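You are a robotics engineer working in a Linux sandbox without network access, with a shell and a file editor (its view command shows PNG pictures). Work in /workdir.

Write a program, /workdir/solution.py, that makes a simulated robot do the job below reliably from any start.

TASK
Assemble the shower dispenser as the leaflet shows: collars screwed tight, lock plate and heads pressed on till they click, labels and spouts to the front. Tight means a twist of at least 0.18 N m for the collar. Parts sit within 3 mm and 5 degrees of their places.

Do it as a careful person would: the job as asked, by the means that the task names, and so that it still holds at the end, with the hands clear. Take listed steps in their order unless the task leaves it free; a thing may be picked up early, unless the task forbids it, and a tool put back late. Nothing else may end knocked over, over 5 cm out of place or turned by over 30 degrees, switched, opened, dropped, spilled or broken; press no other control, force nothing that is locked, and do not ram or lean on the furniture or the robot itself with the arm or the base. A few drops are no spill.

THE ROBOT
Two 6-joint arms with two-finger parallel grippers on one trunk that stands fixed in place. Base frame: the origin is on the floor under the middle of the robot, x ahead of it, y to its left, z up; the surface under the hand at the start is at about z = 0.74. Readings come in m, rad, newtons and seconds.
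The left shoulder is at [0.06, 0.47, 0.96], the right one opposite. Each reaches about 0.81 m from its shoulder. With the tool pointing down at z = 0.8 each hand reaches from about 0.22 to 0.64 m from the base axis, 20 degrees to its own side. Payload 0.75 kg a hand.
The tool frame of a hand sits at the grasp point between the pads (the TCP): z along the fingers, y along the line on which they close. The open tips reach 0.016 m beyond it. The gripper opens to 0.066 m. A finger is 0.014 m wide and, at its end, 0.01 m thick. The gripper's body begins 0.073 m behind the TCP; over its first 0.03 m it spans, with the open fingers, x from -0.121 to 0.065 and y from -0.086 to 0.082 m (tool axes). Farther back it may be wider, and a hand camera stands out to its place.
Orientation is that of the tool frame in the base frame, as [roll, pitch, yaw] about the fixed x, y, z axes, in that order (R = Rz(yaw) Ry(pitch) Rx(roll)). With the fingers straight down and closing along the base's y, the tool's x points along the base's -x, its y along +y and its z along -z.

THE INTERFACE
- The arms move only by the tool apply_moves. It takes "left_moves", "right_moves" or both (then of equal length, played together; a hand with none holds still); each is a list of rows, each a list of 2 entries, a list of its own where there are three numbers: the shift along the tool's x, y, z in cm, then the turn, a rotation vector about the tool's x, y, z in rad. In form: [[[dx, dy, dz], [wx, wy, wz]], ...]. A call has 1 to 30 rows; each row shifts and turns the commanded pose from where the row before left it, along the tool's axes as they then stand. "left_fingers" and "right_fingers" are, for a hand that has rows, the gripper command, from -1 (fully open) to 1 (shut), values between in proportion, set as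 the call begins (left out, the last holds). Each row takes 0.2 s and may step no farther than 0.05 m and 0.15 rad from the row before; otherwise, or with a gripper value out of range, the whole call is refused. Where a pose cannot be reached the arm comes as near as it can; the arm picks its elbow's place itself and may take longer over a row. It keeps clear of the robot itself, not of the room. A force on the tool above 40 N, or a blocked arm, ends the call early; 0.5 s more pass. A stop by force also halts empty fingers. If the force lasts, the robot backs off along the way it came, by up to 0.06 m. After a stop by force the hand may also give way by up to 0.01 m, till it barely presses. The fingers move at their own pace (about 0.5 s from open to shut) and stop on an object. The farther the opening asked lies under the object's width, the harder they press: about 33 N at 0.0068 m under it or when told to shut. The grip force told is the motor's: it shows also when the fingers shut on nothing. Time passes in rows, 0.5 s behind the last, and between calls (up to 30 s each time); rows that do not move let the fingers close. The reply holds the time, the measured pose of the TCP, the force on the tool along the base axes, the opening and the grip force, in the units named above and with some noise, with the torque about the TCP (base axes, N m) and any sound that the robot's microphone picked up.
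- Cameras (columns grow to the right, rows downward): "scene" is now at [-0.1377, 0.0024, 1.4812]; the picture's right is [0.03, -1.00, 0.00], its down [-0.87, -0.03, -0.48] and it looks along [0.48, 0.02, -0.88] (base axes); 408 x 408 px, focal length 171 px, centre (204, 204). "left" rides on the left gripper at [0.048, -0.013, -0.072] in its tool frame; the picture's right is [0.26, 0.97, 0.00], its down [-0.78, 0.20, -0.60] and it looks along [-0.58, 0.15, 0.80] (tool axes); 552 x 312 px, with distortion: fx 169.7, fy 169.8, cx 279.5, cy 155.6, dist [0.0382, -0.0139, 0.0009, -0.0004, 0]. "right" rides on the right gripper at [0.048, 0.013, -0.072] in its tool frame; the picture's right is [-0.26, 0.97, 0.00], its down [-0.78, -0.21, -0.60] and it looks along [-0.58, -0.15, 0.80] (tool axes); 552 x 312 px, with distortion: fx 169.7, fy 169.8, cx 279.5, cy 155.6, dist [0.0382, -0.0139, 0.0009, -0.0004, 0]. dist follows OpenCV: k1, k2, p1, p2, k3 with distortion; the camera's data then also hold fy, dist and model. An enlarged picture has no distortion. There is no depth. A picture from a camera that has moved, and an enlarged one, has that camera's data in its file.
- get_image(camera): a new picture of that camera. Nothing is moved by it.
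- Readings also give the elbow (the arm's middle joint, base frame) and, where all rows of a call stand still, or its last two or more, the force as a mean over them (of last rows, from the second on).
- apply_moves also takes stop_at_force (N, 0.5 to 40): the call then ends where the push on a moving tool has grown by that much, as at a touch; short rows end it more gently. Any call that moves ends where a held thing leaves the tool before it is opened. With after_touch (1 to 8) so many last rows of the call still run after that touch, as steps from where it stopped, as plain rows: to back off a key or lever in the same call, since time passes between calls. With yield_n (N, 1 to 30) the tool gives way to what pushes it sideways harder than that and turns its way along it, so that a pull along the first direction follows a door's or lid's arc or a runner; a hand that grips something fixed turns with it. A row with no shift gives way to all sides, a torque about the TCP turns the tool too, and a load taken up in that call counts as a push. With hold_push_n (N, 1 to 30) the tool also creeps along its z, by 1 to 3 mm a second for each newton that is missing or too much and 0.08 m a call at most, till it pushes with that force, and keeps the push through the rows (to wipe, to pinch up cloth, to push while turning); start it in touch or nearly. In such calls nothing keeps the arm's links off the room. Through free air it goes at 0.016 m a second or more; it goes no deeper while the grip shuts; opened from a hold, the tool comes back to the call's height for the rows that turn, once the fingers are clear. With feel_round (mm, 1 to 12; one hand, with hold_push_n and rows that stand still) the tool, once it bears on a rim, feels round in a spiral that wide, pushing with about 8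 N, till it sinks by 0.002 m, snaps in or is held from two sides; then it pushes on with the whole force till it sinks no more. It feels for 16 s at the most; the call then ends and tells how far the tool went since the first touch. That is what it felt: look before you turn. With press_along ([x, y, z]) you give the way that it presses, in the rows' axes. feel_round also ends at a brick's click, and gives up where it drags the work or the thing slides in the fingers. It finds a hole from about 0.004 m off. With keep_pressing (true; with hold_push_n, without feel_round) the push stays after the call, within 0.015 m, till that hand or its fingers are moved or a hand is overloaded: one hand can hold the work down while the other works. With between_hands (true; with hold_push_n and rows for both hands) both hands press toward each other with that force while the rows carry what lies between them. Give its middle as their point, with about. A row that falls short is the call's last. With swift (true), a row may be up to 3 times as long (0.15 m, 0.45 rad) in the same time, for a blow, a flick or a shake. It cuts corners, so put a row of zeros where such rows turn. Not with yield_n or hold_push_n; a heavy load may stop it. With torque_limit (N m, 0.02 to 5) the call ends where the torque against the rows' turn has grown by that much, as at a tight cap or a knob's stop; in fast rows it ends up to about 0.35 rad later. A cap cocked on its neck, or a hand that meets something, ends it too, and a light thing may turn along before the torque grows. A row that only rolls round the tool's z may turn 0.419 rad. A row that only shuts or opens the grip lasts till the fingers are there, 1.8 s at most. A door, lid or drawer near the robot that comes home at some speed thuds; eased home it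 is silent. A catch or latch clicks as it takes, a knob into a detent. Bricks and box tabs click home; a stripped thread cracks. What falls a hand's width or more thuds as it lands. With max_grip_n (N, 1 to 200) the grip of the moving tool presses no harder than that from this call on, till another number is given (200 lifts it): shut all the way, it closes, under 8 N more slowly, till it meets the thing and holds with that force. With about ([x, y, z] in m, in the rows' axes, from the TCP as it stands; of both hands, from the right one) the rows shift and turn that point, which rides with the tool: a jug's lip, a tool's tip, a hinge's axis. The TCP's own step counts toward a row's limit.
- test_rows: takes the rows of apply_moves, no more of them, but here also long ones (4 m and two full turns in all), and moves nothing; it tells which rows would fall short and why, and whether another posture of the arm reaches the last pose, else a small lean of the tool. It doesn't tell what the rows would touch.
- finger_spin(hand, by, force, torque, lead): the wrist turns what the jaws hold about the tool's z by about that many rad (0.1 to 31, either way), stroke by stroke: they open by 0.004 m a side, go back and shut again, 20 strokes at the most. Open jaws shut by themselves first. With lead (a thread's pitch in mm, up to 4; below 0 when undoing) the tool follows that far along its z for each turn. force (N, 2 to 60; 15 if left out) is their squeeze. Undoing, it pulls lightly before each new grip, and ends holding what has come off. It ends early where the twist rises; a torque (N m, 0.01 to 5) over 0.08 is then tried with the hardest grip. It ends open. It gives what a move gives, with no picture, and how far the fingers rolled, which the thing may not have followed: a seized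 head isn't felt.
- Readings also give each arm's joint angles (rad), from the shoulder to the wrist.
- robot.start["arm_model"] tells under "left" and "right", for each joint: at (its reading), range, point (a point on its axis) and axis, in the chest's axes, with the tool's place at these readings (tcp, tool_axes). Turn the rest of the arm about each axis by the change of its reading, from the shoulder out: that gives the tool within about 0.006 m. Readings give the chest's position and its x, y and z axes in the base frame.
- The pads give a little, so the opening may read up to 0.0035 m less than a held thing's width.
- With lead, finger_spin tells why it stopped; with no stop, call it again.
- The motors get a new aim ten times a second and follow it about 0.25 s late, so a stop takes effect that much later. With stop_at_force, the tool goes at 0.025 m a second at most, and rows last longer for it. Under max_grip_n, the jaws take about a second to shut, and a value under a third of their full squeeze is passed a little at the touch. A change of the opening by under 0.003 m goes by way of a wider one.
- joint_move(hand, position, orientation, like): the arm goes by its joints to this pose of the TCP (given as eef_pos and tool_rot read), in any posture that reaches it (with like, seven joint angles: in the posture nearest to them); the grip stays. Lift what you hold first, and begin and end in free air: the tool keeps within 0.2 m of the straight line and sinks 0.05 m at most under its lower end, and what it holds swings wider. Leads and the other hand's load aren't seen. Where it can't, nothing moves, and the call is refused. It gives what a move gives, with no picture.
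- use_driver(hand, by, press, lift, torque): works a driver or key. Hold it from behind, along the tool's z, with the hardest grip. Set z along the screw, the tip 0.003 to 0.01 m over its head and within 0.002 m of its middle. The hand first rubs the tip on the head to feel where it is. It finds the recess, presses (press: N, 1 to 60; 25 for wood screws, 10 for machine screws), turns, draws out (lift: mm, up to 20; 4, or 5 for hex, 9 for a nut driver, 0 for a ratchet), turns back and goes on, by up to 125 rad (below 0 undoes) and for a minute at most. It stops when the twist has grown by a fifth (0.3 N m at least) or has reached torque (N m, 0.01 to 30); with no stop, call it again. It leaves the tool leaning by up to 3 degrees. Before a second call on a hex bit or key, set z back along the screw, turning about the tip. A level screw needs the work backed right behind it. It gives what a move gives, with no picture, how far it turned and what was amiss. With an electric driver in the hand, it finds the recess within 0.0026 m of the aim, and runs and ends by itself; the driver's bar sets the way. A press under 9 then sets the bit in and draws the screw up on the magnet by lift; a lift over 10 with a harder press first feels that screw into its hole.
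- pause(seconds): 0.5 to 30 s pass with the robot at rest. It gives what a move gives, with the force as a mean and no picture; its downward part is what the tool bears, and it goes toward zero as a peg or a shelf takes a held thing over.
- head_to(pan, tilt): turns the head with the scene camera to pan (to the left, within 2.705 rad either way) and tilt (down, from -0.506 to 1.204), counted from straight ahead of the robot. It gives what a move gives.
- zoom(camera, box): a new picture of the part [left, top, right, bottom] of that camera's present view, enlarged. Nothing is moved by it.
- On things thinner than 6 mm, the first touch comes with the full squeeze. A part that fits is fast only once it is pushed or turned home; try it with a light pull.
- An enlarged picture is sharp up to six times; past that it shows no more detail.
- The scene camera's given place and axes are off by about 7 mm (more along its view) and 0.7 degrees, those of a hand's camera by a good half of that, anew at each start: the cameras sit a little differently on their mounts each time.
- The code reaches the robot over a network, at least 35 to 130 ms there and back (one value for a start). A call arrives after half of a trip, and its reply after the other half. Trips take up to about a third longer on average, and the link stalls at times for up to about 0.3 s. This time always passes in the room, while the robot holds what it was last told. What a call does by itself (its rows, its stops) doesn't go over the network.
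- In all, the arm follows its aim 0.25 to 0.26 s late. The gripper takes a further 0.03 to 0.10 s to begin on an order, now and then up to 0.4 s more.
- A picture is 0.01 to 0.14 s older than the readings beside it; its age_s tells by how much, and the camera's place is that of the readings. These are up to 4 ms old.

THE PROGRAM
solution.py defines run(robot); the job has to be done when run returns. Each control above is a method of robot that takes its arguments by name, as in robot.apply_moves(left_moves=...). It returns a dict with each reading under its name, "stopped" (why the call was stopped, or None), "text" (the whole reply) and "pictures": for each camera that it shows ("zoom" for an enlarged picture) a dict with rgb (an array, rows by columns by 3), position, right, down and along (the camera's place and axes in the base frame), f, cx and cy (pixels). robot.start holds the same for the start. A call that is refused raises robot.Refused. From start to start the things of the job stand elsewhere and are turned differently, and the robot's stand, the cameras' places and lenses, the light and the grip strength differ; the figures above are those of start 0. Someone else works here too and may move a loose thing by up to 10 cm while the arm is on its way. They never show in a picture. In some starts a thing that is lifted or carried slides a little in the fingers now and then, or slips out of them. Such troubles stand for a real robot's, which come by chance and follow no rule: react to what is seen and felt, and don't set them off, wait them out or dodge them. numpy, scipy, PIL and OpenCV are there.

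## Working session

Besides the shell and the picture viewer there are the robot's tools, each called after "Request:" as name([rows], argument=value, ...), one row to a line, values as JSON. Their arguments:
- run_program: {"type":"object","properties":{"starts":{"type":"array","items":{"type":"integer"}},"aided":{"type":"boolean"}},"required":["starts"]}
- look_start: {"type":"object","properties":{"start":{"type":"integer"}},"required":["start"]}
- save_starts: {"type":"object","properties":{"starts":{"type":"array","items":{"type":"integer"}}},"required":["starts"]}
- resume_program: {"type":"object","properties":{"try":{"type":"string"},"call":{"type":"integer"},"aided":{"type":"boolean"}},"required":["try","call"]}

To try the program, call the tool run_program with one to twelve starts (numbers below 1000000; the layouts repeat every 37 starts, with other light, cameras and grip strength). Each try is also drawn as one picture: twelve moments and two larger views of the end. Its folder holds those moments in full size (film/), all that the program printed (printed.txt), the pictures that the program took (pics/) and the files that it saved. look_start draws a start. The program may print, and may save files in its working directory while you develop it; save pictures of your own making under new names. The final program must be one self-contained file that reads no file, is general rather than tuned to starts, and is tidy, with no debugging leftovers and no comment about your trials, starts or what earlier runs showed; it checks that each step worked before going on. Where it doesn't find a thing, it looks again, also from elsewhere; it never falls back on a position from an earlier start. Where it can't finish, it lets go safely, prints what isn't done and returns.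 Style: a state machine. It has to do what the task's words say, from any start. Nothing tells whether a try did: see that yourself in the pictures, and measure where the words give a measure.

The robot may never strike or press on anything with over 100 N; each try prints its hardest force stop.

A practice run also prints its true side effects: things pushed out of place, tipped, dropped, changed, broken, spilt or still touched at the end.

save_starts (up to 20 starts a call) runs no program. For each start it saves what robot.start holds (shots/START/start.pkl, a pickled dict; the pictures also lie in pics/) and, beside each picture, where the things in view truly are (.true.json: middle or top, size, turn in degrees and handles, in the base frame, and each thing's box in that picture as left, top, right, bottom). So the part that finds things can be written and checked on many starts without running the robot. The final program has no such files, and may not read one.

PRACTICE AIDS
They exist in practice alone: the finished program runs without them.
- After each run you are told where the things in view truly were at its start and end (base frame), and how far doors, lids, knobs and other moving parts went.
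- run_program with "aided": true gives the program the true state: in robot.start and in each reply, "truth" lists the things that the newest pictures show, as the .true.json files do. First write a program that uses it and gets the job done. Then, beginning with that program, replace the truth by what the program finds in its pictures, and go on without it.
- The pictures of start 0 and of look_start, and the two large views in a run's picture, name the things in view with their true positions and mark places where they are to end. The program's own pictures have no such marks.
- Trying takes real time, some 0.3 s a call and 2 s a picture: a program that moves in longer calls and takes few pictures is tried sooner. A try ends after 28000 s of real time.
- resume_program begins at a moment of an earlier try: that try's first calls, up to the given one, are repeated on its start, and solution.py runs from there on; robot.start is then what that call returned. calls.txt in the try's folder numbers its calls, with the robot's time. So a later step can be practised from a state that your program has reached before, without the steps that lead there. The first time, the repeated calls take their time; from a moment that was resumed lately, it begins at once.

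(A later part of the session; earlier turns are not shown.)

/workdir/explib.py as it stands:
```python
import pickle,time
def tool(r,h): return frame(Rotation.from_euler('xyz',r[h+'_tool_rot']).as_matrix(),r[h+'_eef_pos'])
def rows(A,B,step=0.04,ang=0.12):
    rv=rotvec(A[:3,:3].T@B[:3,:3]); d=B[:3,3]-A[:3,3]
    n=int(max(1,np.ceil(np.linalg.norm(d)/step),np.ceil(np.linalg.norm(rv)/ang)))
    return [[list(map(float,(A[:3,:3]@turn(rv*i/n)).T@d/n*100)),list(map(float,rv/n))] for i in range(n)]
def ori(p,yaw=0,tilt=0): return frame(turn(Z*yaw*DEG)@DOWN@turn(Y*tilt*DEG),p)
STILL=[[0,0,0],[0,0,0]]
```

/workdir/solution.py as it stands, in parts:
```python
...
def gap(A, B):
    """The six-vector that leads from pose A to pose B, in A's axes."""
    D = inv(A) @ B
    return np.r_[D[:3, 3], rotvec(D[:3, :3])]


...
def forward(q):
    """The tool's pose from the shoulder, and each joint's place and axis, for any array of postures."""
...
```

```bash
cd /workdir; cat > t1.py <<'E'
exec(open('solution.py').read())
np.set_printoptions(precision=1,suppress=True,linewidth=200,floatmode='fixed')
for st in(1,):
    L=pickle.load(open(f'runs/009_start{st}/log.pkl','rb'))['log']
    pa={};pq={}; G=[];pt=0
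    for i,(tag,h,aims,q,r) in enumerate(L):
        a=aims[-1]; m=-1 if h=='left' else 1; qj=np.array(r[h+'_joint angles'])[[0,1,3,4,5,6]]*[m,1,1,m,1,m]
        T,pts,ax=forward(q); J=np.vstack([np.cross(ax,pts[4]-pts).T,ax.T]); tau=J.T@np.r_[r[h+'_ft_force'],r[h+'_moment']]
        if st==1 and i<46 and h in pa: print(f'{tag:5}',len(aims),round(r['time']-pt,2),'da',(a-pa[h])*1e3,'dq',(qj-pq[h])*1e3,'ik-j',(q-qj)*1e3,'tau',tau*[10,10,10,100,100,100])
        pa[h]=a;pq[h]=qj;pt=r['time']
E
python3 t1.py
```

```text
step  1 0.8 da [-9.0 23.7 15.2  7.8 -7.6 -7.4] dq [-10.0  19.0  22.0   7.0 -17.0 -10.0] ik-j [-0.7 -2.0  2.9  0.9 -1.6 -2.3] tau [  3.8 -19.0 -14.1 -13.1  38.5  -4.6]
step  2 0.9 da [  2.5 -49.4  -0.5  -1.5  14.2  14.3] dq [  0.0 -16.0   0.0   0.0  16.0  14.0] ik-j [-0.9 -1.8  1.6  0.2  0.1 -2.2] tau [ -2.8  32.1   1.3  11.2 -22.2   2.7]
hold  3 1.2 da [0.0 0.0 0.0 0.0 0.0 0.0] dq [ 0.0 -1.0  0.0  0.0  0.0  0.0] ik-j [-0.4 -2.4  2.8 -0.9 -1.3 -1.6] tau [ -1.5  34.4   2.7  10.0 -19.4  -0.2]
step  3 1.2 da [ 12.9   1.2   2.7 -14.7 -15.4   0.6] dq [ 10.0   0.0   2.0 -10.0 -13.0   0.0] ik-j [ 0.8 -3.5  2.4 -0.2 -0.9 -0.6] tau [-2.3 37.0 -1.3 10.6 37.6  3.8]
step  1 0.7 da [ 0.9  1.5 -1.4  0.7  0.4  1.5] dq [ 2.0 -2.0  0.0  0.0 -1.0  0.0] ik-j [-0.4 -2.4  3.6  0.4 -2.9 -2.0] tau [-5.0 33.2 -2.3 10.5 30.4  2.9]
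relax 3 1.2 da [-3.5 15.0 -9.0  3.0  4.0 -3.5] dq [ 0.0  0.0  0.0 -2.0  0.0  2.0] ik-j [ 1.0 -2.6  3.2 -0.4 -2.9  0.0] tau [-1.7  5.5 11.8 -4.2 18.6  1.9]
step  2 1.0 da [ -9.3 -17.1   9.9  11.5  11.5 -14.0] dq [-10.0   0.0  -2.0  14.0   7.0 -14.0] ik-j [-1.3 -1.9  2.6  0.3 -0.5 -1.1] tau [ -1.6  33.4  -3.5 -10.3 -34.1  -4.2]
step  3 1.1 da [11.3 50.8 -0.7  0.8 -0.3 17.1] dq [ 7.0 24.0  2.0  0.0  5.0  7.0] ik-j [-0.1 -0.7  0.4  0.1  0.5 -1.9] tau [ -3.9 -14.1   1.5 -10.7 -20.4  -0.7]
hold  3 1.2 da [0.0 0.0 0.0 0.0 0.0 0.0] dq [0.0 0.0 0.0 0.0 0.0 0.0] ik-j [-0.1 -0.6  0.6  0.1  0.2 -1.9] tau [ -2.1 -15.7   0.3  -9.1 -19.3  -1.8]
step  1 0.7 da [-14.5 -51.8 -31.6 -13.2 -12.8  -0.6] dq [-11.0 -24.0 -21.0 -10.0  -5.0   7.0] ik-j [-0.0 -2.0  1.6  1.4 -1.1 -2.1] tau [-1.6 30.7 15.7  9.8 23.8  5.1]
step  2 1.0 da [  2.6  51.1  -1.3  14.0  12.6 -15.0] dq [  0.0  19.0  -2.0  10.0  -2.0 -16.0] ik-j [ 0.2 -1.8  0.8  0.3  1.7 -1.6] tau [  3.4 -17.8   4.1  -8.7 -14.4   0.9]
relax 3 1.2 da [  3.5 -15.0   9.0  -3.0  -4.0   3.5] dq [2.0 2.0 0.0 2.0 5.0 2.0] ik-j [ 0.4 -3.3  2.7 -0.6 -0.4 -1.6] tau [  1.3  -3.4   9.1   8.7 -38.6   0.6]
far   18 4.1 da [ 453.4  218.9 -387.1   -9.8  337.7  977.8] dq [ 461.0  213.0 -383.0  -21.0  333.0  977.0] ik-j [-1.3 -3.9  4.5  0.7 -1.3  0.0] tau [  6.8 -16.9   7.0   9.6  -2.3  -2.6]
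step  1 0.8 da [-5.3 25.2 17.2 -7.8  9.5  7.9] dq [-6.0 24.0  1.0 -4.0 11.0 11.0] ik-j [ 0.0 -1.8  1.2  0.2  1.0  0.4] tau [  5.5 -23.0 -15.9  16.0 -30.0  -4.8]
step  2 0.9 da [ -3.2 -47.9  -0.4  13.0  -2.0 -14.4] dq [ -1.0 -19.0   9.0   4.0   2.0  -9.0] ik-j [ 0.1 -2.8  1.6  0.3 -1.4 -0.6] tau [ 3.8 38.4  1.1 -6.7 20.5  3.0]
hold  3 1.2 da [0.0 0.0 0.0 0.0 0.0 0.0] dq [ 0.0 -2.0  0.0  0.0  0.0  0.0] ik-j [ 0.5 -3.0  4.7 -0.8 -4.4 -1.3] tau [-2.6 33.8 -1.4 -7.5 20.0  4.2]
step  3 1.2 da [  3.3  46.3  -1.6 -10.1   1.0  -0.3] dq [ 0.0 18.0  0.0 -2.0  0.0  0.0] ik-j [ 0.1 -2.7  3.1 -0.2 -1.1 -0.9] tau [  2.5 -19.9  -4.7  10.9   3.2  -2.4]
step  1 0.7 da [ -3.4   1.5   1.6  10.8 -16.7   0.7] dq [  0.0   3.0   0.0   4.0 -13.0  -2.0] ik-j [-0.5 -1.0  2.4 -1.3  1.0 -0.0] tau [  2.0 -11.2  -1.0 -10.4  38.1   4.7]
relax 3 1.2 da [  3.5 -15.0  -9.0  -3.0   4.0   3.5] dq [  0.0   0.0 -12.0   0.0   7.0   0.0] ik-j [-0.6 -2.1  2.8 -0.9 -0.3  0.9] tau [-1.0 -0.9  0.4 -0.0 18.8 -2.2]
step  2 0.9 da [ 10.8  13.5 -24.3 -10.2  -2.3  -4.2] dq [ 10.0   0.0  -4.0  -9.0 -10.0  -2.0] ik-j [ 0.9 -1.0  0.3  0.1  0.8  0.2] tau [-3.3 -7.4 11.8  9.9 39.8 -2.6]
step  3 1.2 da [-13.1 -49.4   0.1  13.3  14.3   0.0] dq [ -9.0 -21.0 -17.0   7.0  17.0   0.0] ik-j [-0.5 -2.2  2.0  0.5  0.5 -0.3] tau [ -3.5  38.4   4.1 -10.4  11.2   5.5]
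hold  3 1.1 da [0.0 0.0 0.0 0.0 0.0 0.0] dq [ 0.0 -2.0  0.0  0.0  0.0  0.0] ik-j [-0.7 -2.1  4.4  0.5 -1.9 -0.5] tau [ 4.6 37.0  4.7 -9.9 10.3 -0.5]
step  1 0.8 da [  1.1   2.1   0.6 -14.3 -16.9  -1.7] dq [-1.0  0.0 -2.0 -4.0 -7.0  0.0] ik-j [ 0.9 -0.5 -0.8 -1.2  2.4 -0.8] tau [ 7.0 19.6 16.3  8.9 31.3 -1.9]
step  2 1.0 da [14.5 48.3 29.6 14.8  2.2 14.2] dq [14.0 21.0 26.0  9.0 -8.0 11.0] ik-j [-0.6 -2.6  4.8 -0.3 -1.7 -0.7] tau [  1.5 -10.9  -9.2  -7.9  38.4   0.3]
relax 3 1.1 da [ -3.5 -15.0  -9.0  -3.0   4.0  -3.5] dq [  0.0   0.0 -12.0  -3.0  12.0   0.0] ik-j [-0.8 -1.0  2.2 -0.6 -0.8 -2.5] tau [ -0.8 -10.4  11.3  12.0 -37.2   2.0]
far   28 6.2 da [   72.7  -859.7  1281.7     0.9  -590.0 -1028.5] dq [   73.0  -865.0  1293.0    -6.0  -601.0 -1014.0] ik-j [-0.3 -2.2  0.9  1.9  0.7 -1.6] tau [ -0.4  20.6 -11.7  11.1  36.7   7.4]
far   3 1.1 da [   7.8  -92.1  137.3    0.1  -63.2 -110.2] dq [   7.0  -89.0  131.0    2.0  -57.0 -115.0] ik-j [-1.3 -2.4  1.6  1.7  0.6 -2.9] tau [  1.6  18.9 -13.5 -13.6  40.3  -4.4]
step  1 0.8 da [  8.3  24.6 -14.1   8.4   7.6  -6.4] dq [ 9.0  5.0  2.0  4.0 -4.0 -2.0] ik-j [-1.0 -1.3  1.3  0.0  1.5 -1.7] tau [  0.6  -9.3   9.0 -11.8   7.3  -6.0]
step  2 0.9 da [ -2.3  -0.5  28.5 -16.2  -0.0  15.6] dq [-4.0  2.0 17.0 -7.0  0.0  5.0] ik-j [ 0.5 -2.2  2.3  1.0  0.1 -1.9] tau [  0.0  -8.6 -11.7  10.8  -1.5   2.7]
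hold  3 1.3 da [0.0 0.0 0.0 0.0 0.0 0.0] dq [0.0 0.0 2.0 0.0 0.0 0.0] ik-j [-0.1 -1.3  0.2  1.9  1.2 -2.9] tau [ 0.9 -4.1 -9.6 10.5  2.6  3.7]
step  3 1.2 da [-12.5   0.0   2.8  13.2   2.4  -0.9] dq [-10.0   0.0   2.0   7.0   0.0   4.0] ik-j [-0.0 -0.9  0.5  0.6  1.8 -2.6] tau [  0.7  -4.5 -14.9  -1.8 -36.2  -1.7]
step  1 0.7 da [ 13.3 -48.6  -3.7   1.2  -0.1 -14.7] dq [  8.0 -33.0   0.0   3.0   4.0  -9.0] ik-j [-0.9 -1.7  0.9 -0.0  1.8 -4.1] tau [ -1.7  16.6  -7.5   1.6 -16.1   1.1]
relax 3 1.2 da [-3.5 15.0 -9.0 -3.0 -4.0  3.5] dq [ 2.0  0.0  0.0 -3.0  0.0 -2.0] ik-j [-1.6 -3.0  1.4  2.0  0.6 -3.3] tau [ 0.3 -9.2 11.6 11.2 -0.1  3.0]
step  2 1.0 da [  5.6  32.1  10.1 -12.0   1.2  -5.8] dq [  2.0  31.0   0.0 -11.0   0.0  -3.0] ik-j [-1.5 -1.5  0.6  1.7 -0.7 -3.2] tau [ -2.4  -9.8  -2.1   0.8 -14.3   1.2]
step  3 1.1 da [-15.6   3.0 -28.3  14.8   0.4  15.8] dq [-12.0   0.0 -16.0   9.0   0.0  10.0] ik-j [-0.9 -0.4  0.1  0.1  1.3 -1.6] tau [  2.7  -9.4  18.3 -12.5  21.9  -8.0]
hold  3 1.2 da [0.0 0.0 0.0 0.0 0.0 0.0] dq [ 0.0  2.0 -2.0  0.0  0.0  0.0] ik-j [-0.8 -3.2  2.1  0.2 -0.1 -1.6] tau [  3.2  -8.7  14.0 -16.2  19.2  -6.0]
step  1 0.7 da [ 13.5 -51.2  -2.3 -14.2 -16.4   0.5] dq [ 10.0 -35.0  -3.0  -7.0 -11.0   2.0] ik-j [-0.9 -0.6  1.3  0.8  0.2 -0.9] tau [-3.7 15.6 16.2 12.1 36.6  4.8]
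step  2 1.0 da [-12.4  -0.7   0.3  15.5  17.0 -15.4] dq [ -9.0  -2.0   0.0  10.0   2.0 -14.0] ik-j [ 0.7 -3.0  1.5  1.1 -0.5 -1.0] tau [  1.9  17.5   8.9  -9.5 -39.8  -5.0]
relax 3 1.2 da [ 3.5 15.0  9.0 -3.0 -4.0  3.5] dq [ 0.0  2.0  0.0 -1.0  5.0  3.0] ik-j [ 1.7 -1.5  0.0  0.8  2.7  0.4] tau [ -0.3  -7.5  -2.0  -2.2 -20.6  -2.9]
far   28 6.1 da [ -586.0   854.5 -1308.3    20.7   -21.3  1038.2] dq [ -588.0   857.0 -1304.0    36.0   -14.0  1027.0] ik-j [-0.5 -2.9  4.6 -0.5 -1.9 -0.5] tau [ -3.0 -23.0  10.5   7.1 -34.0   2.5]
far   2 1.0 da [-41.9  61.0 -93.5   1.5  -1.5  74.2] dq [-45.0  57.0 -87.0   2.0  -3.0  73.0] ik-j [-0.2 -1.9  3.7 -0.2 -2.6 -1.3] tau [ -2.3 -22.6   9.8 -13.2 -19.1  -5.3]
step  1 0.7 da [  7.5 -23.1  17.3  -5.1  -8.0   5.8] dq [ 9.0  2.0 -2.0 -5.0 -2.0 10.0] ik-j [ 0.1 -4.3  5.2 -0.3 -3.8 -0.6] tau [-0.4 17.1 -2.5  3.6 24.2 -2.0]
step  2 1.2 da [ -2.1  46.3  -3.0  -1.5   0.2 -14.9] dq [  0.0  28.0   2.0  -2.0   0.0 -17.0] ik-j [ 0.1 -3.0  2.6 -2.0 -0.8  0.9] tau [  1.8 -18.7   5.9 -10.1 -17.3  -2.5]
hold  3 1.2 da [0.0 0.0 0.0 0.0 0.0 0.0] dq [0.0 0.0 0.0 0.0 0.0 0.0] ik-j [ 0.1 -3.0  3.2 -1.9 -1.4  0.9] tau [ 3.6 -9.1 -3.1 -3.1 21.9  0.6]
```

```bash
cd /workdir; cat > exp.py <<'E'
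def run(robot):
    r=robot.start; LOG=[]; h='left'
    robot.apply_moves(right_moves=rows(tool(r,'right'),ori([.3,-.5,1.05])))
    T=ori([.40,.15,.95],-43); robot.apply_moves(left_moves=rows(tool(r,h),T))
    def st(tag,*vs):
        r=robot.apply_moves(left_moves=[[[x/10 for x in v[:3]],[x/1000 for x in v[3:]]] for v in vs]); LOG.append((tag,vs,{k:v for k,v in r.items() if k!='truth'}))
    for i in range(14): st('roll',(0,0,0,0,0,2))
    for i in range(14): st('roll',(0,0,0,0,0,-2))
    for i in range(20): st('pitch',(0,0,0,0,3,0))
    for i in range(3):
        st('big',(0,0,0,0,-15,0))
        for k in range(4): st('jig',(0,.3,0,0,0,0),(0,-.3,0,0,0,0))
    st('y',(0,3,0,0,0,0))
    for i in range(20): st('y',(0,.15,0,0,0,0))
    st('z',(0,0,20,0,0,0))
    for i in range(30): st('z',(0,0,.3,0,0,0))
    pickle.dump(dict(log=LOG),open('log.pkl','wb'))
E
cat src/a_geom.py src/b_view.py src/c_arm.py explib.py exp.py > solution.py
```

```text
(no output)
```

Request:
run_program(starts=[1], aided=true)

```text
start 1: the program ran to its end; ended at 94 s after 117 calls; force stops 0; side effects: none; picture: runs/010_start1/film.png
truly, at the start (base frame, m): shampoo bottle middle [0.329, 0.112, 0.803], turned 126.0 degrees; pump middle [0.515, 0.24, 0.816], turned -90.0 degrees; conditioner bottle middle [0.44, 0.076, 0.803], turned 80.0 degrees; pump middle [0.515, 0.18, 0.816], turned -90.0 degrees; body wash bottle middle [0.267, 0.232, 0.803], turned 12.0 degrees; pump middle [0.515, 0.12, 0.816], turned -90.0 degrees; collar middle [0.34, -0.255, 0.758], turned -90.0 degrees; pump head middle [0.491, -0.275, 0.772], turned -90.0 degrees; collar middle [0.327, -0.317, 0.758], turned 38.0 degrees; pump head middle [0.491, -0.335, 0.772], turned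 -90.0 degrees; collar middle [0.34, -0.375, 0.758], turned -90.0 degrees; pump head middle [0.491, -0.395, 0.772], turned -90.0 degrees; lock plate middle [0.51, -0.09, 0.766], turned -90.0 degrees; dispenser bracket middle [0.345, -0.06, 0.806], turned -90.0 degrees; dispenser parts board middle [0.415, -0.06, 0.792], turned -90.0 degrees
truly, at the end (base frame, m): shampoo bottle middle [0.329, 0.112, 0.803], turned 126.0 degrees; pump middle [0.515, 0.24, 0.816], turned -90.0 degrees; conditioner bottle middle [0.44, 0.076, 0.803], turned 80.0 degrees; pump middle [0.515, 0.18, 0.816], turned -90.0 degrees; body wash bottle middle [0.267, 0.232, 0.803], turned 12.0 degrees; pump middle [0.515, 0.12, 0.816], turned -90.0 degrees; collar middle [0.34, -0.255, 0.758], turned -90.0 degrees; pump head middle [0.491, -0.275, 0.772], turned -90.0 degrees; collar middle [0.327, -0.317, 0.758], turned 38.0 degrees; pump head middle [0.491, -0.335, 0.772], turned -90.0 degrees; collar middle [0.34, -0.375, 0.758], turned -90.0 degrees; pump head middle [0.491, -0.395, 0.772], turned -90.0 degrees; lock plate middle [0.51, -0.09, 0.766], turned -90.0 degrees; dispenser parts board middle [0.415, -0.06, 0.792], turned -90.0 degrees; dispenser bracket middle [0.345, -0.06, 0.806], turned -90.0 degrees; yellow cloth middle [0.419, 0.465, 0.746]
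```

```bash
cd /workdir; cat > t1.py <<'E'
exec(open('solution.py').read())
np.set_printoptions(precision=1,suppress=True,linewidth=200,floatmode='fixed')
L=pickle.load(open(f'runs/010_start1/log.pkl','rb'))['log']; h='left'; pt=None
for tag,vs,r in L:
    T=tool(r,h); m=-1; qj=np.array(r[h+'_joint angles'])[[0,1,3,4,5,6]]*[m,1,1,m,1,m]
    if tag!=pt and tag!='jig': T0=T;q0=qj
    pt=tag
    _,pts,ax=forward(qj); J=np.vstack([np.cross(ax,pts[4]-pts).T,ax.T]); tau=J.T@np.r_[r[h+'_ft_force'],r[h+'_moment']]
    print(tag,gap(T0,T)*1e3,((qj-q0)*1e3).round().astype(int),(tau*[10,10,10,100,100,100]).round().astype(int))
E
python3 t1.py
```

```text
roll [0.0 0.0 0.0 0.0 0.0 0.0] [0 0 0 0 0 0] [  1  22 -11   9  23  -5]
roll [0.1 0.0 0.0 0.0 0.0 0.0] [ 0 -2  0  0  0  0] [-3 23 -9 11 19  0]
roll [0.2 0.1 0.0 0.0 0.0 0.0] [ 0 -2  0  0  0  0] [-5 24 -8 13 17  2]
roll [0.3 0.0 0.0 0.0 0.0 0.0] [ 0 -2  2  0  0  0] [-1 26 -5 10 18  0]
roll [ 0.5  0.8 -0.4 -3.0  1.0  3.0] [ 0 -2  2  4  0  4] [  1  23  -1 -11   9  -4]
roll [ 0.5  0.8 -0.4 -3.0  1.0  3.0] [ 0 -2  2  4  0  4] [  1  20  -3 -13  11  -5]
roll [ 0.5  0.6 -0.5 -0.1  0.1 12.0] [ 2 -2  2  0  0 14] [-4 21 -2 12  6 -2]
roll [ 0.5  0.7 -0.6 -0.1  0.1 12.0] [ 2 -2  2  0  0 14] [-2 21  0 14  6  2]
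roll [ 0.5  0.7 -0.6 -0.1  0.1 12.0] [ 2 -2  2  0 -1 14] [-2 17 -4 15  7  0]
roll [ 0.5  0.7 -0.7 -0.1  0.1 12.0] [ 2 -4  2  0 -1 14] [-3 13 -5 13  5  2]
roll [ 0.5  1.4 -0.4 -3.1  1.1 13.0] [ 2 -4  2  4  0 16] [ -1  27  -9 -11  23  -4]
roll [ 0.5  1.3 -0.5 -3.1  0.1 15.0] [ 2 -4  2  4 -1 16] [ -1  21  -2 -10  13  -3]
roll [ 0.5  1.3 -0.5 -3.1 -0.9 15.0] [ 2 -4  3  4 -1 16] [ 3 18 -3 -9 12 -3]
roll [ 0.7  0.4 -0.7 -0.2 -0.9 22.0] [ 2 -4  3  0 -1 25] [-1 16 -6 13 34 -1]
roll [ 0.7  0.4 -0.7 -0.2 -0.9 22.0] [ 2 -4  3  0 -1 25] [ 2 21 -4  9 38 -1]
roll [ 0.8  0.4 -0.7 -0.2 -0.9 22.0] [ 2 -4  3  0 -1 25] [ 0 22 -4 12 29 -2]
roll [ 0.8  0.4 -0.7 -0.2 -0.9 22.0] [ 2 -4  3  0 -1 25] [ 2 14 -8  8 32 -1]
roll [ 0.8  0.4 -0.8 -0.2 -0.9 22.0] [ 2 -6  3  0 -1 25] [ 3 18 -6 10 31 -1]
roll [ 0.8  1.6 -0.8 -3.1 -1.9 15.0] [ 2 -6  3  4 -1 18] [ 2 19 -6 -7 41  2]
roll [ 0.8  1.6 -0.8 -3.1 -1.9 15.0] [ 2 -6  3  4 -1 18] [ 0 20 -5 -7 42 -4]
roll [ 0.9  1.5 -0.8 -3.1 -1.9 15.0] [ 2 -6  5  4 -1 18] [  4  17  -7 -12  36  -3]
roll [ 0.9  1.6 -0.8 -3.1 -1.9 15.0] [ 2 -6  5  4 -3 18] [-1 19 -5 -8 33 -2]
roll [ 0.9  0.4 -0.7 -0.1 -0.9 12.0] [ 2 -6  5  0 -3 14] [ 1 19 -7 13 36  6]
roll [ 0.9  0.4 -0.7 -0.1 -0.9 12.0] [ 2 -6  5  0 -3 14] [ 0 15 -8 12 36  1]
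roll [ 0.9  0.4 -0.7 -0.1 -2.9 12.0] [ 2 -6  5  0 -3 14] [ 4 17 -6  9 35  5]
roll [ 1.0  0.5 -0.7 -0.1 -2.9 12.0] [ 2 -6  5  0 -3 14] [ 4 15 -8 12 32  8]
roll [ 1.1  0.4 -0.7 -0.1 -2.9 12.0] [ 2 -7  7  0 -3 14] [-1 17 -5  8 33  4]
roll [ 1.3  0.5 -0.8 -0.0 -1.0  3.0] [ 2 -7  5  0 -1  5] [  1   9   6 -13  -8  -3]
pitch [0.0 0.0 0.0 0.0 0.0 0.0] [0 0 0 0 0 0] [ 2 20  1 -9 29 -1]
pitch [ 0.4  0.0 -0.1  0.0  1.0 -0.0] [0 0 0 0 1 0] [  1   2  10   2 -38   2]
pitch [ 0.4 -0.1 -0.2  0.0  1.0 -0.0] [0 0 0 0 1 0] [ -1   6  14   0 -37   3]
pitch [ 1.0 -0.8 -1.3  3.0  7.0 -0.0] [ 0  0 -3 -4 10  0] [ -3  -6  14   9 -39  -2]
pitch [ 0.9 -0.8 -1.5  3.0  7.0 -0.0] [ 0  0 -3 -4 10  0] [  1   1  13  -6 -25  -2]
pitch [ 0.8 -0.8 -1.6  3.0  5.0 -0.0] [ 0  0 -3 -4 10  0] [  1   1  10  -8 -13  -1]
pitch [ 0.6 -0.8 -4.2  3.0 10.0 -0.1] [  0   1 -16  -4  26   0] [ -3 -15  15  -2 -39   1]
pitch [ 0.5 -0.8 -4.2  3.0 10.0 -0.1] [  0   1 -17  -4  26   0] [ -4 -15  13  -5 -41  -4]
pitch [ 0.4 -0.8 -4.3  3.0 10.0 -0.1] [  0   1 -17  -4  26   0] [ -2 -17  12  -3 -37  -1]
pitch [ 0.3 -0.9 -4.2  3.0 15.0 -0.1] [  0   7 -23  -4  33   0] [  0 -16  15  -5 -43  -1]
pitch [ 0.9 -0.8 -4.2  3.0 19.0 -0.1] [  0   7 -24  -4  38   0] [ -1 -19  15   1 -40   3]
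pitch [ 0.8 -0.8 -4.3  3.0 19.0 -0.1] [  0   7 -26  -4  38   0] [  1 -18  15   0 -40  -6]
pitch [ 0.6 -0.8 -4.3  3.0 24.0 -0.1] [  0  12 -31  -4  45   0] [  0 -18  15   1 -42  -4]
pitch [ 0.2 -0.7 -4.3  3.0 28.0 -0.1] [  0  15 -38  -4  50   0] [  0 -15  16  -3 -37   3]
pitch [ 0.1 -0.7 -4.3  3.0 28.0 -0.1] [  0  15 -38  -4  52   0] [ -1 -18  13  -4 -37   0]
pitch [ 0.5 -0.7 -4.2  3.0 31.0 -0.2] [  0  17 -42  -4  55   0] [ -3 -12  17   0 -38  -2]
pitch [ 1.0 -0.8 -4.4  3.0 38.0 -0.2] [  0  19 -45  -4  64   0] [  0 -19  14   0 -37   3]
pitch [ 0.8 -0.8 -4.5  3.0 38.0 -0.2] [  0  19 -45  -4  64   0] [ -1 -15  13  -5 -38   4]
pitch [ 0.7 -0.8 -4.2  3.0 43.0 -0.2] [  0  24 -52  -4  71   0] [  0 -19  14   0 -40  -3]
pitch [ 0.4 -0.8 -4.0  3.0 47.0 -0.2] [  0  29 -58  -4  78   0] [ -1 -14  16  -3 -35  -3]
big [0.0 0.0 0.0 0.0 0.0 0.0] [0 0 0 0 0 0] [  0  15 -11   0  40   0]
jig [0.1 0.1 0.1 0.0 0.0 0.0] [0 0 0 0 0 0] [ 1 12 -7 -3 14  1]
jig [0.1 0.0 0.2 0.0 0.0 0.0] [0 0 0 0 0 0] [ 1  9 -7  0 31  2]
jig [0.3 0.0 0.3 0.0 0.0 0.0] [0 0 0 0 0 0] [ -6   7 -12   1  28   3]
jig [ 0.3  0.1  0.3 -0.0  2.0 -0.0] [0 0 1 0 0 0] [ 0  6 -9  1  5  1]
big [0.0 0.0 0.0 0.0 0.0 0.0] [0 0 0 0 0 0] [  0  25 -10   3  35   1]
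jig [ 0.0  0.0  0.0  0.0 -2.0  0.0] [0 0 2 0 0 0] [ -3  21 -10   3  41   1]
jig [0.1 0.0 0.1 0.0 0.0 0.0] [0 0 2 0 0 0] [ -2  20 -13   2  40  -2]
jig [0.3 0.0 0.1 0.0 0.0 0.0] [0 0 2 0 0 0] [  0  24 -10   1  35   3]
jig [0.4 0.0 0.1 0.0 0.0 0.0] [0 0 4 0 0 0] [ 5 23 -9  3 35  1]
big [0.0 0.0 0.0 0.0 0.0 0.0] [0 0 0 0 0 0] [ 3 37 -8  1 35 -1]
jig [ 0.1  0.0  0.0 -0.0 -2.0  0.0] [0 0 0 0 0 0] [ -3  35 -10   3  37   0]
jig [ 0.3  0.0 -0.1 -0.9 -2.0 -2.0] [0 0 2 0 0 0] [  0  31 -10   3  37   1]
jig [ 0.4  0.1 -0.1 -0.9 -2.0 -2.0] [ 0 -2  2  0 -2  0] [-6 34 -8  0 33  2]
jig [ 0.4  0.1 -0.2 -0.9 -2.0 -2.0] [ 0 -2  2  0 -2  0] [ 0 28 -8  6 38  1]
y [0.0 0.0 0.0 0.0 0.0 0.0] [0 0 0 0 0 0] [-2 39 -9  6 39  0]
y [-0.0  0.3 -0.1  0.0  0.0  0.0] [0 0 0 0 0 0] [-3 30 -6  0 32 -1]
y [ 0.1  0.4 -0.1  0.0  0.0  0.0] [ 0 -2  1  0  0  0] [-4 29 -6  1 31 -2]
y [ 0.1  0.4 -0.2  0.0  0.0  0.0] [ 0 -2  1  0  0  0] [ 0 25 -7  3 27 -1]
y [ 0.1  0.4 -0.3  0.0  0.0  0.0] [ 0 -2  1  0 -2  0] [-2 27 -5  1 27 -1]
y [ 0.1  0.4 -0.4  0.0  0.0  0.0] [ 0 -2  1  0 -2  0] [-2 25 -5  2 27 -3]
y [ 0.1  0.4 -0.5  0.0  0.0  0.0] [ 0 -2  1  0 -2  0] [ 1 24 -3  1 25 -4]
y [ 0.2  1.7 -0.6  0.0  0.0  0.0] [ 2 -2  1  0 -2  3] [-3 33 -3  2 18 -6]
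y [ 0.3  1.8 -0.6  0.0 -2.0  0.0] [ 2 -4  1  0 -2  3] [-5 29 -3  3 19 -1]
y [ 0.3  1.8 -0.7  0.0 -2.0  0.0] [ 2 -4  1  0 -2  3] [-1 28 -3  2 19 -2]
y [ 0.3  1.8 -0.8  0.0 -2.0  0.0] [ 2 -4  3  0 -2  3] [ 3 30 -3  5 18  1]
y [ 0.4  1.8 -0.9  0.0 -2.0  0.0] [ 4 -4  3  0 -2  3] [ 2 27 -4 -3 16 -4]
y [ 0.4  1.8 -1.0  0.0 -2.0  0.0] [ 4 -4  3  0 -2  3] [ 1 25 -3  3 15 -4]
y [ 0.4  1.8 -1.1  0.0 -2.0  0.0] [ 4 -5  3  0 -2  3] [ 0 26 -3  0 10  0]
y [ 0.5  1.9 -1.3  0.0 -2.0  0.0] [ 4 -5  3  0 -2  3] [-3 18  0 -1 20 -4]
y [ 0.5  1.9 -1.4  0.0 -2.0  0.0] [ 4 -5  3  0 -2  3] [ 0 22  2  0 11 -4]
y [ 0.4  2.0 -1.5  0.0 -4.0  0.0] [ 4 -5  3  0 -2  3] [-4 15 -1  1 17  0]
y [ 0.4  2.0 -1.6  0.0 -4.0  0.0] [ 4 -5  3  0 -2  3] [-3 18 -1  1 11 -1]
y [ 0.4  2.0 -1.7  0.0 -4.0  0.0] [ 4 -5  3  0 -2  3] [-2 21  2  0 11 -4]
y [ 0.4  2.0 -1.8  0.0 -4.0  0.0] [ 4 -5  3  0 -2  3] [-3 21  3  1 14  1]
y [ 0.3  2.1 -1.8  0.0 -4.0  0.0] [ 4 -5  3  0 -2  3] [-5 16 -1 -1 11 -1]
z [0.0 0.0 0.0 0.0 0.0 0.0] [0 0 0 0 0 0] [  2  -3 -11  -1  32  -1]
z [ 0.3 -0.1  1.5  0.0  0.0  0.0] [ 0  0  5  0 -3  0] [ -2  -9 -14   1  34  -2]
z [ 0.4 -0.1  1.6  0.0  0.0  0.0] [ 0  0  5  0 -3  0] [  1  -7 -14   1  37   0]
z [ 0.4 -0.1  1.8  0.0  0.0  0.0] [ 0  0  5  0 -3  0] [-3 -1 -8  2 35 -4]
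z [ 0.5 -0.0  1.9  0.0  0.0  0.0] [ 0  0  5  0 -3  0] [  2 -13  -7   3  36  -3]
z [ 0.5  0.2  2.6  0.0 -2.0  0.0] [ 0  0  8  0 -9  0] [ -2 -10 -13   2  34  -4]
z [0.6 0.3 2.8 0.0 0.0 0.0] [ 1  0  8  0 -9  0] [  2  -3 -11   2  37  -4]
z [0.6 0.3 2.9 0.0 0.0 0.0] [ 1  0  8  0 -9  0] [ -3 -14  -6   1  20  -3]
z [0.6 0.3 3.0 0.0 0.0 0.0] [ 1  0  8  0 -9  0] [  1 -12  -4   0  20  -2]
z [0.7 0.3 3.1 0.0 0.0 0.0] [ 1  0 10  0 -9  0] [-2 -9 -3  0 25  4]
z [ 0.4  0.3  3.1  0.0 -2.0  0.0] [  1   0  10   0 -10   0] [ -3 -13  -8   3  35   1]
z [ 0.4  0.3  3.2  0.0 -2.0  0.0] [  1   0  10   0 -10   0] [  2 -14  -8   5  38  -3]
z [0.5 0.4 3.3 0.0 0.0 0.0] [  1   0  10   0 -10   0] [ -1 -14  -8   3  39  -1]
z [0.5 0.3 3.5 0.0 0.0 0.0] [  1   0  10   0 -10   0] [ -2 -13  -7   1  40  -1]
z [0.5 0.4 3.6 0.0 0.0 0.0] [  1   1  10   0 -12   0] [ -3 -15  -7   4  41   2]
z [0.3 0.4 4.1 0.0 0.0 0.0] [  1   1  10   0 -12   0] [ -1 -10  -6   6  36  -2]
z [ 0.3  0.4  4.2  0.0 -2.0  0.0] [  1   1  12   0 -12   0] [  0 -12  -6   0  37  -2]
z [0.3 0.4 4.4 0.0 0.0 0.0] [  1   1  12   0 -12   0] [  0 -10  -6   1  37  -3]
z [-0.2  0.4  4.5  1.0 -3.0  0.0] [  1   1  12   0 -16   0] [ -4 -18 -12  -2  41  -5]
z [-0.1  0.6  4.7  1.0 -3.0  0.0] [  1   1  12   0 -16   0] [ -6 -15 -10   3  38   1]
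z [ 0.1  0.6  4.9  1.0 -3.0  0.0] [  1   1  12   0 -16   0] [ -1 -13  -9   2  35  -2]
z [ 0.0  0.5  5.3  1.0 -3.0  0.0] [  1   1  14   0 -19   0] [  3 -12 -11  -1  38  -1]
z [ 0.0  0.5  5.7  1.0 -3.0  0.0] [  1   1  15   0 -19   0] [  0 -17 -14   0  40   0]
z [ 0.1  0.6  5.9  1.0 -3.0  0.0] [  1   1  15   0 -19   0] [  0 -12 -11   3  36   3]
z [ 0.1  0.6  6.3  1.0 -3.0  0.0] [  1   1  17   0 -21   0] [  1 -10 -12   3  38   0]
z [ 0.2  0.4  6.6  1.0 -3.0  0.0] [  1   3  17   0 -22   0] [  1 -12 -11   2  38   1]
z [-0.1  0.5  7.1  1.0 -3.0  0.0] [  1   3  19   0 -24   0] [ -6 -14 -14   1  37   3]
z [ 0.3  0.6  7.8  1.0 -2.0  0.0] [  1   3  19   0 -24   0] [  0 -19  -8  -1  42  -2]
z [ 0.3  0.6  8.0  1.0 -2.0  0.0] [  1   3  19   0 -24   0] [ -2 -17  -7   5  38  -2]
z [ 0.3  0.6  8.1  1.0 -2.0  0.0] [  1   5  19   0 -24   0] [  1 -22 -10   0  33  -3]
z [ 0.5  0.6  8.3  1.0 -2.0  0.0] [  1   5  21   0 -24   0] [ -3 -16  -6   1  34  -1]
```

```bash
cd /workdir; cat > exp.py <<'E'
def run(robot):
    r=robot.start; LOG=[]; h='left'
    robot.apply_moves(right_moves=rows(tool(r,'right'),ori([.3,-.5,1.05])))
    T=ori([.50,.47,.97],0); r=robot.joint_move(hand=h,position=list(T[:3,3]),orientation=[np.pi,0,np.pi])
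    def st(tag,*vs):
        r=robot.apply_moves(left_moves=[[[x/10 for x in v[:3]],[x/1000 for x in v[3:]]] for v in vs]); LOG.append((tag,vs,{k:v for k,v in r.items() if k!='truth'}))
    st('p',(0,0,0,0,0,0),(0,0,0,0,0,0)); robot.pause(seconds=20)
    for i in range(40): st('roll',(0,0,0,0,0,1))
    for i in range(50): st('y',(0,.25,0,0,0,0))
    for i in range(30): st('yb',(0,-.25,0,0,0,0))
    for i in range(50): st('x',(.3,0,0,0,0,0))
    pickle.dump(dict(log=LOG),open('log.pkl','wb'))
E
cat src/a_geom.py src/b_view.py src/c_arm.py explib.py exp.py > solution.py
```

```text
(no output)
```

Request:
run_program(starts=[1], aided=true)

```text
start 1: the program ran to its end; ended at 154 s after 174 calls; force stops 0; side effects: none; picture: runs/011_start1/film.png
truly, at the start (base frame, m): shampoo bottle middle [0.329, 0.112, 0.803], turned 126.0 degrees; pump middle [0.515, 0.24, 0.816], turned -90.0 degrees; conditioner bottle middle [0.44, 0.076, 0.803], turned 80.0 degrees; pump middle [0.515, 0.18, 0.816], turned -90.0 degrees; body wash bottle middle [0.267, 0.232, 0.803], turned 12.0 degrees; pump middle [0.515, 0.12, 0.816], turned -90.0 degrees; collar middle [0.34, -0.255, 0.758], turned -90.0 degrees; pump head middle [0.491, -0.275, 0.772], turned -90.0 degrees; collar middle [0.327, -0.317, 0.758], turned 38.0 degrees; pump head middle [0.491, -0.335, 0.772], turned -90.0 degrees; collar middle [0.34, -0.375, 0.758], turned -90.0 degrees; pump head middle [0.491, -0.395, 0.772], turned -90.0 degrees; lock plate middle [0.51, -0.09, 0.766], turned -90.0 degrees; dispenser bracket middle [0.345, -0.06, 0.806], turned -90.0 degrees; dispenser parts board middle [0.415, -0.06, 0.792], turned -90.0 degrees
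truly, at the end (base frame, m): shampoo bottle middle [0.329, 0.112, 0.803], turned 126.0 degrees; pump middle [0.515, 0.24, 0.816], turned -90.0 degrees; conditioner bottle middle [0.44, 0.076, 0.803], turned 80.0 degrees; pump middle [0.515, 0.18, 0.816], turned -90.0 degrees; body wash bottle middle [0.267, 0.232, 0.803], turned 12.0 degrees; pump middle [0.515, 0.12, 0.816], turned -90.0 degrees; collar middle [0.34, -0.255, 0.758], turned -90.0 degrees; pump head middle [0.491, -0.275, 0.772], turned -90.0 degrees; collar middle [0.327, -0.317, 0.758], turned 38.0 degrees; pump head middle [0.491, -0.335, 0.772], turned -90.0 degrees; collar middle [0.34, -0.375, 0.758], turned -90.0 degrees; pump head middle [0.491, -0.395, 0.772], turned -90.0 degrees; lock plate middle [0.51, -0.09, 0.766], turned -90.0 degrees; yellow cloth middle [0.419, 0.465, 0.746]; blue towel middle [0.693, 0.467, 0.75]
```

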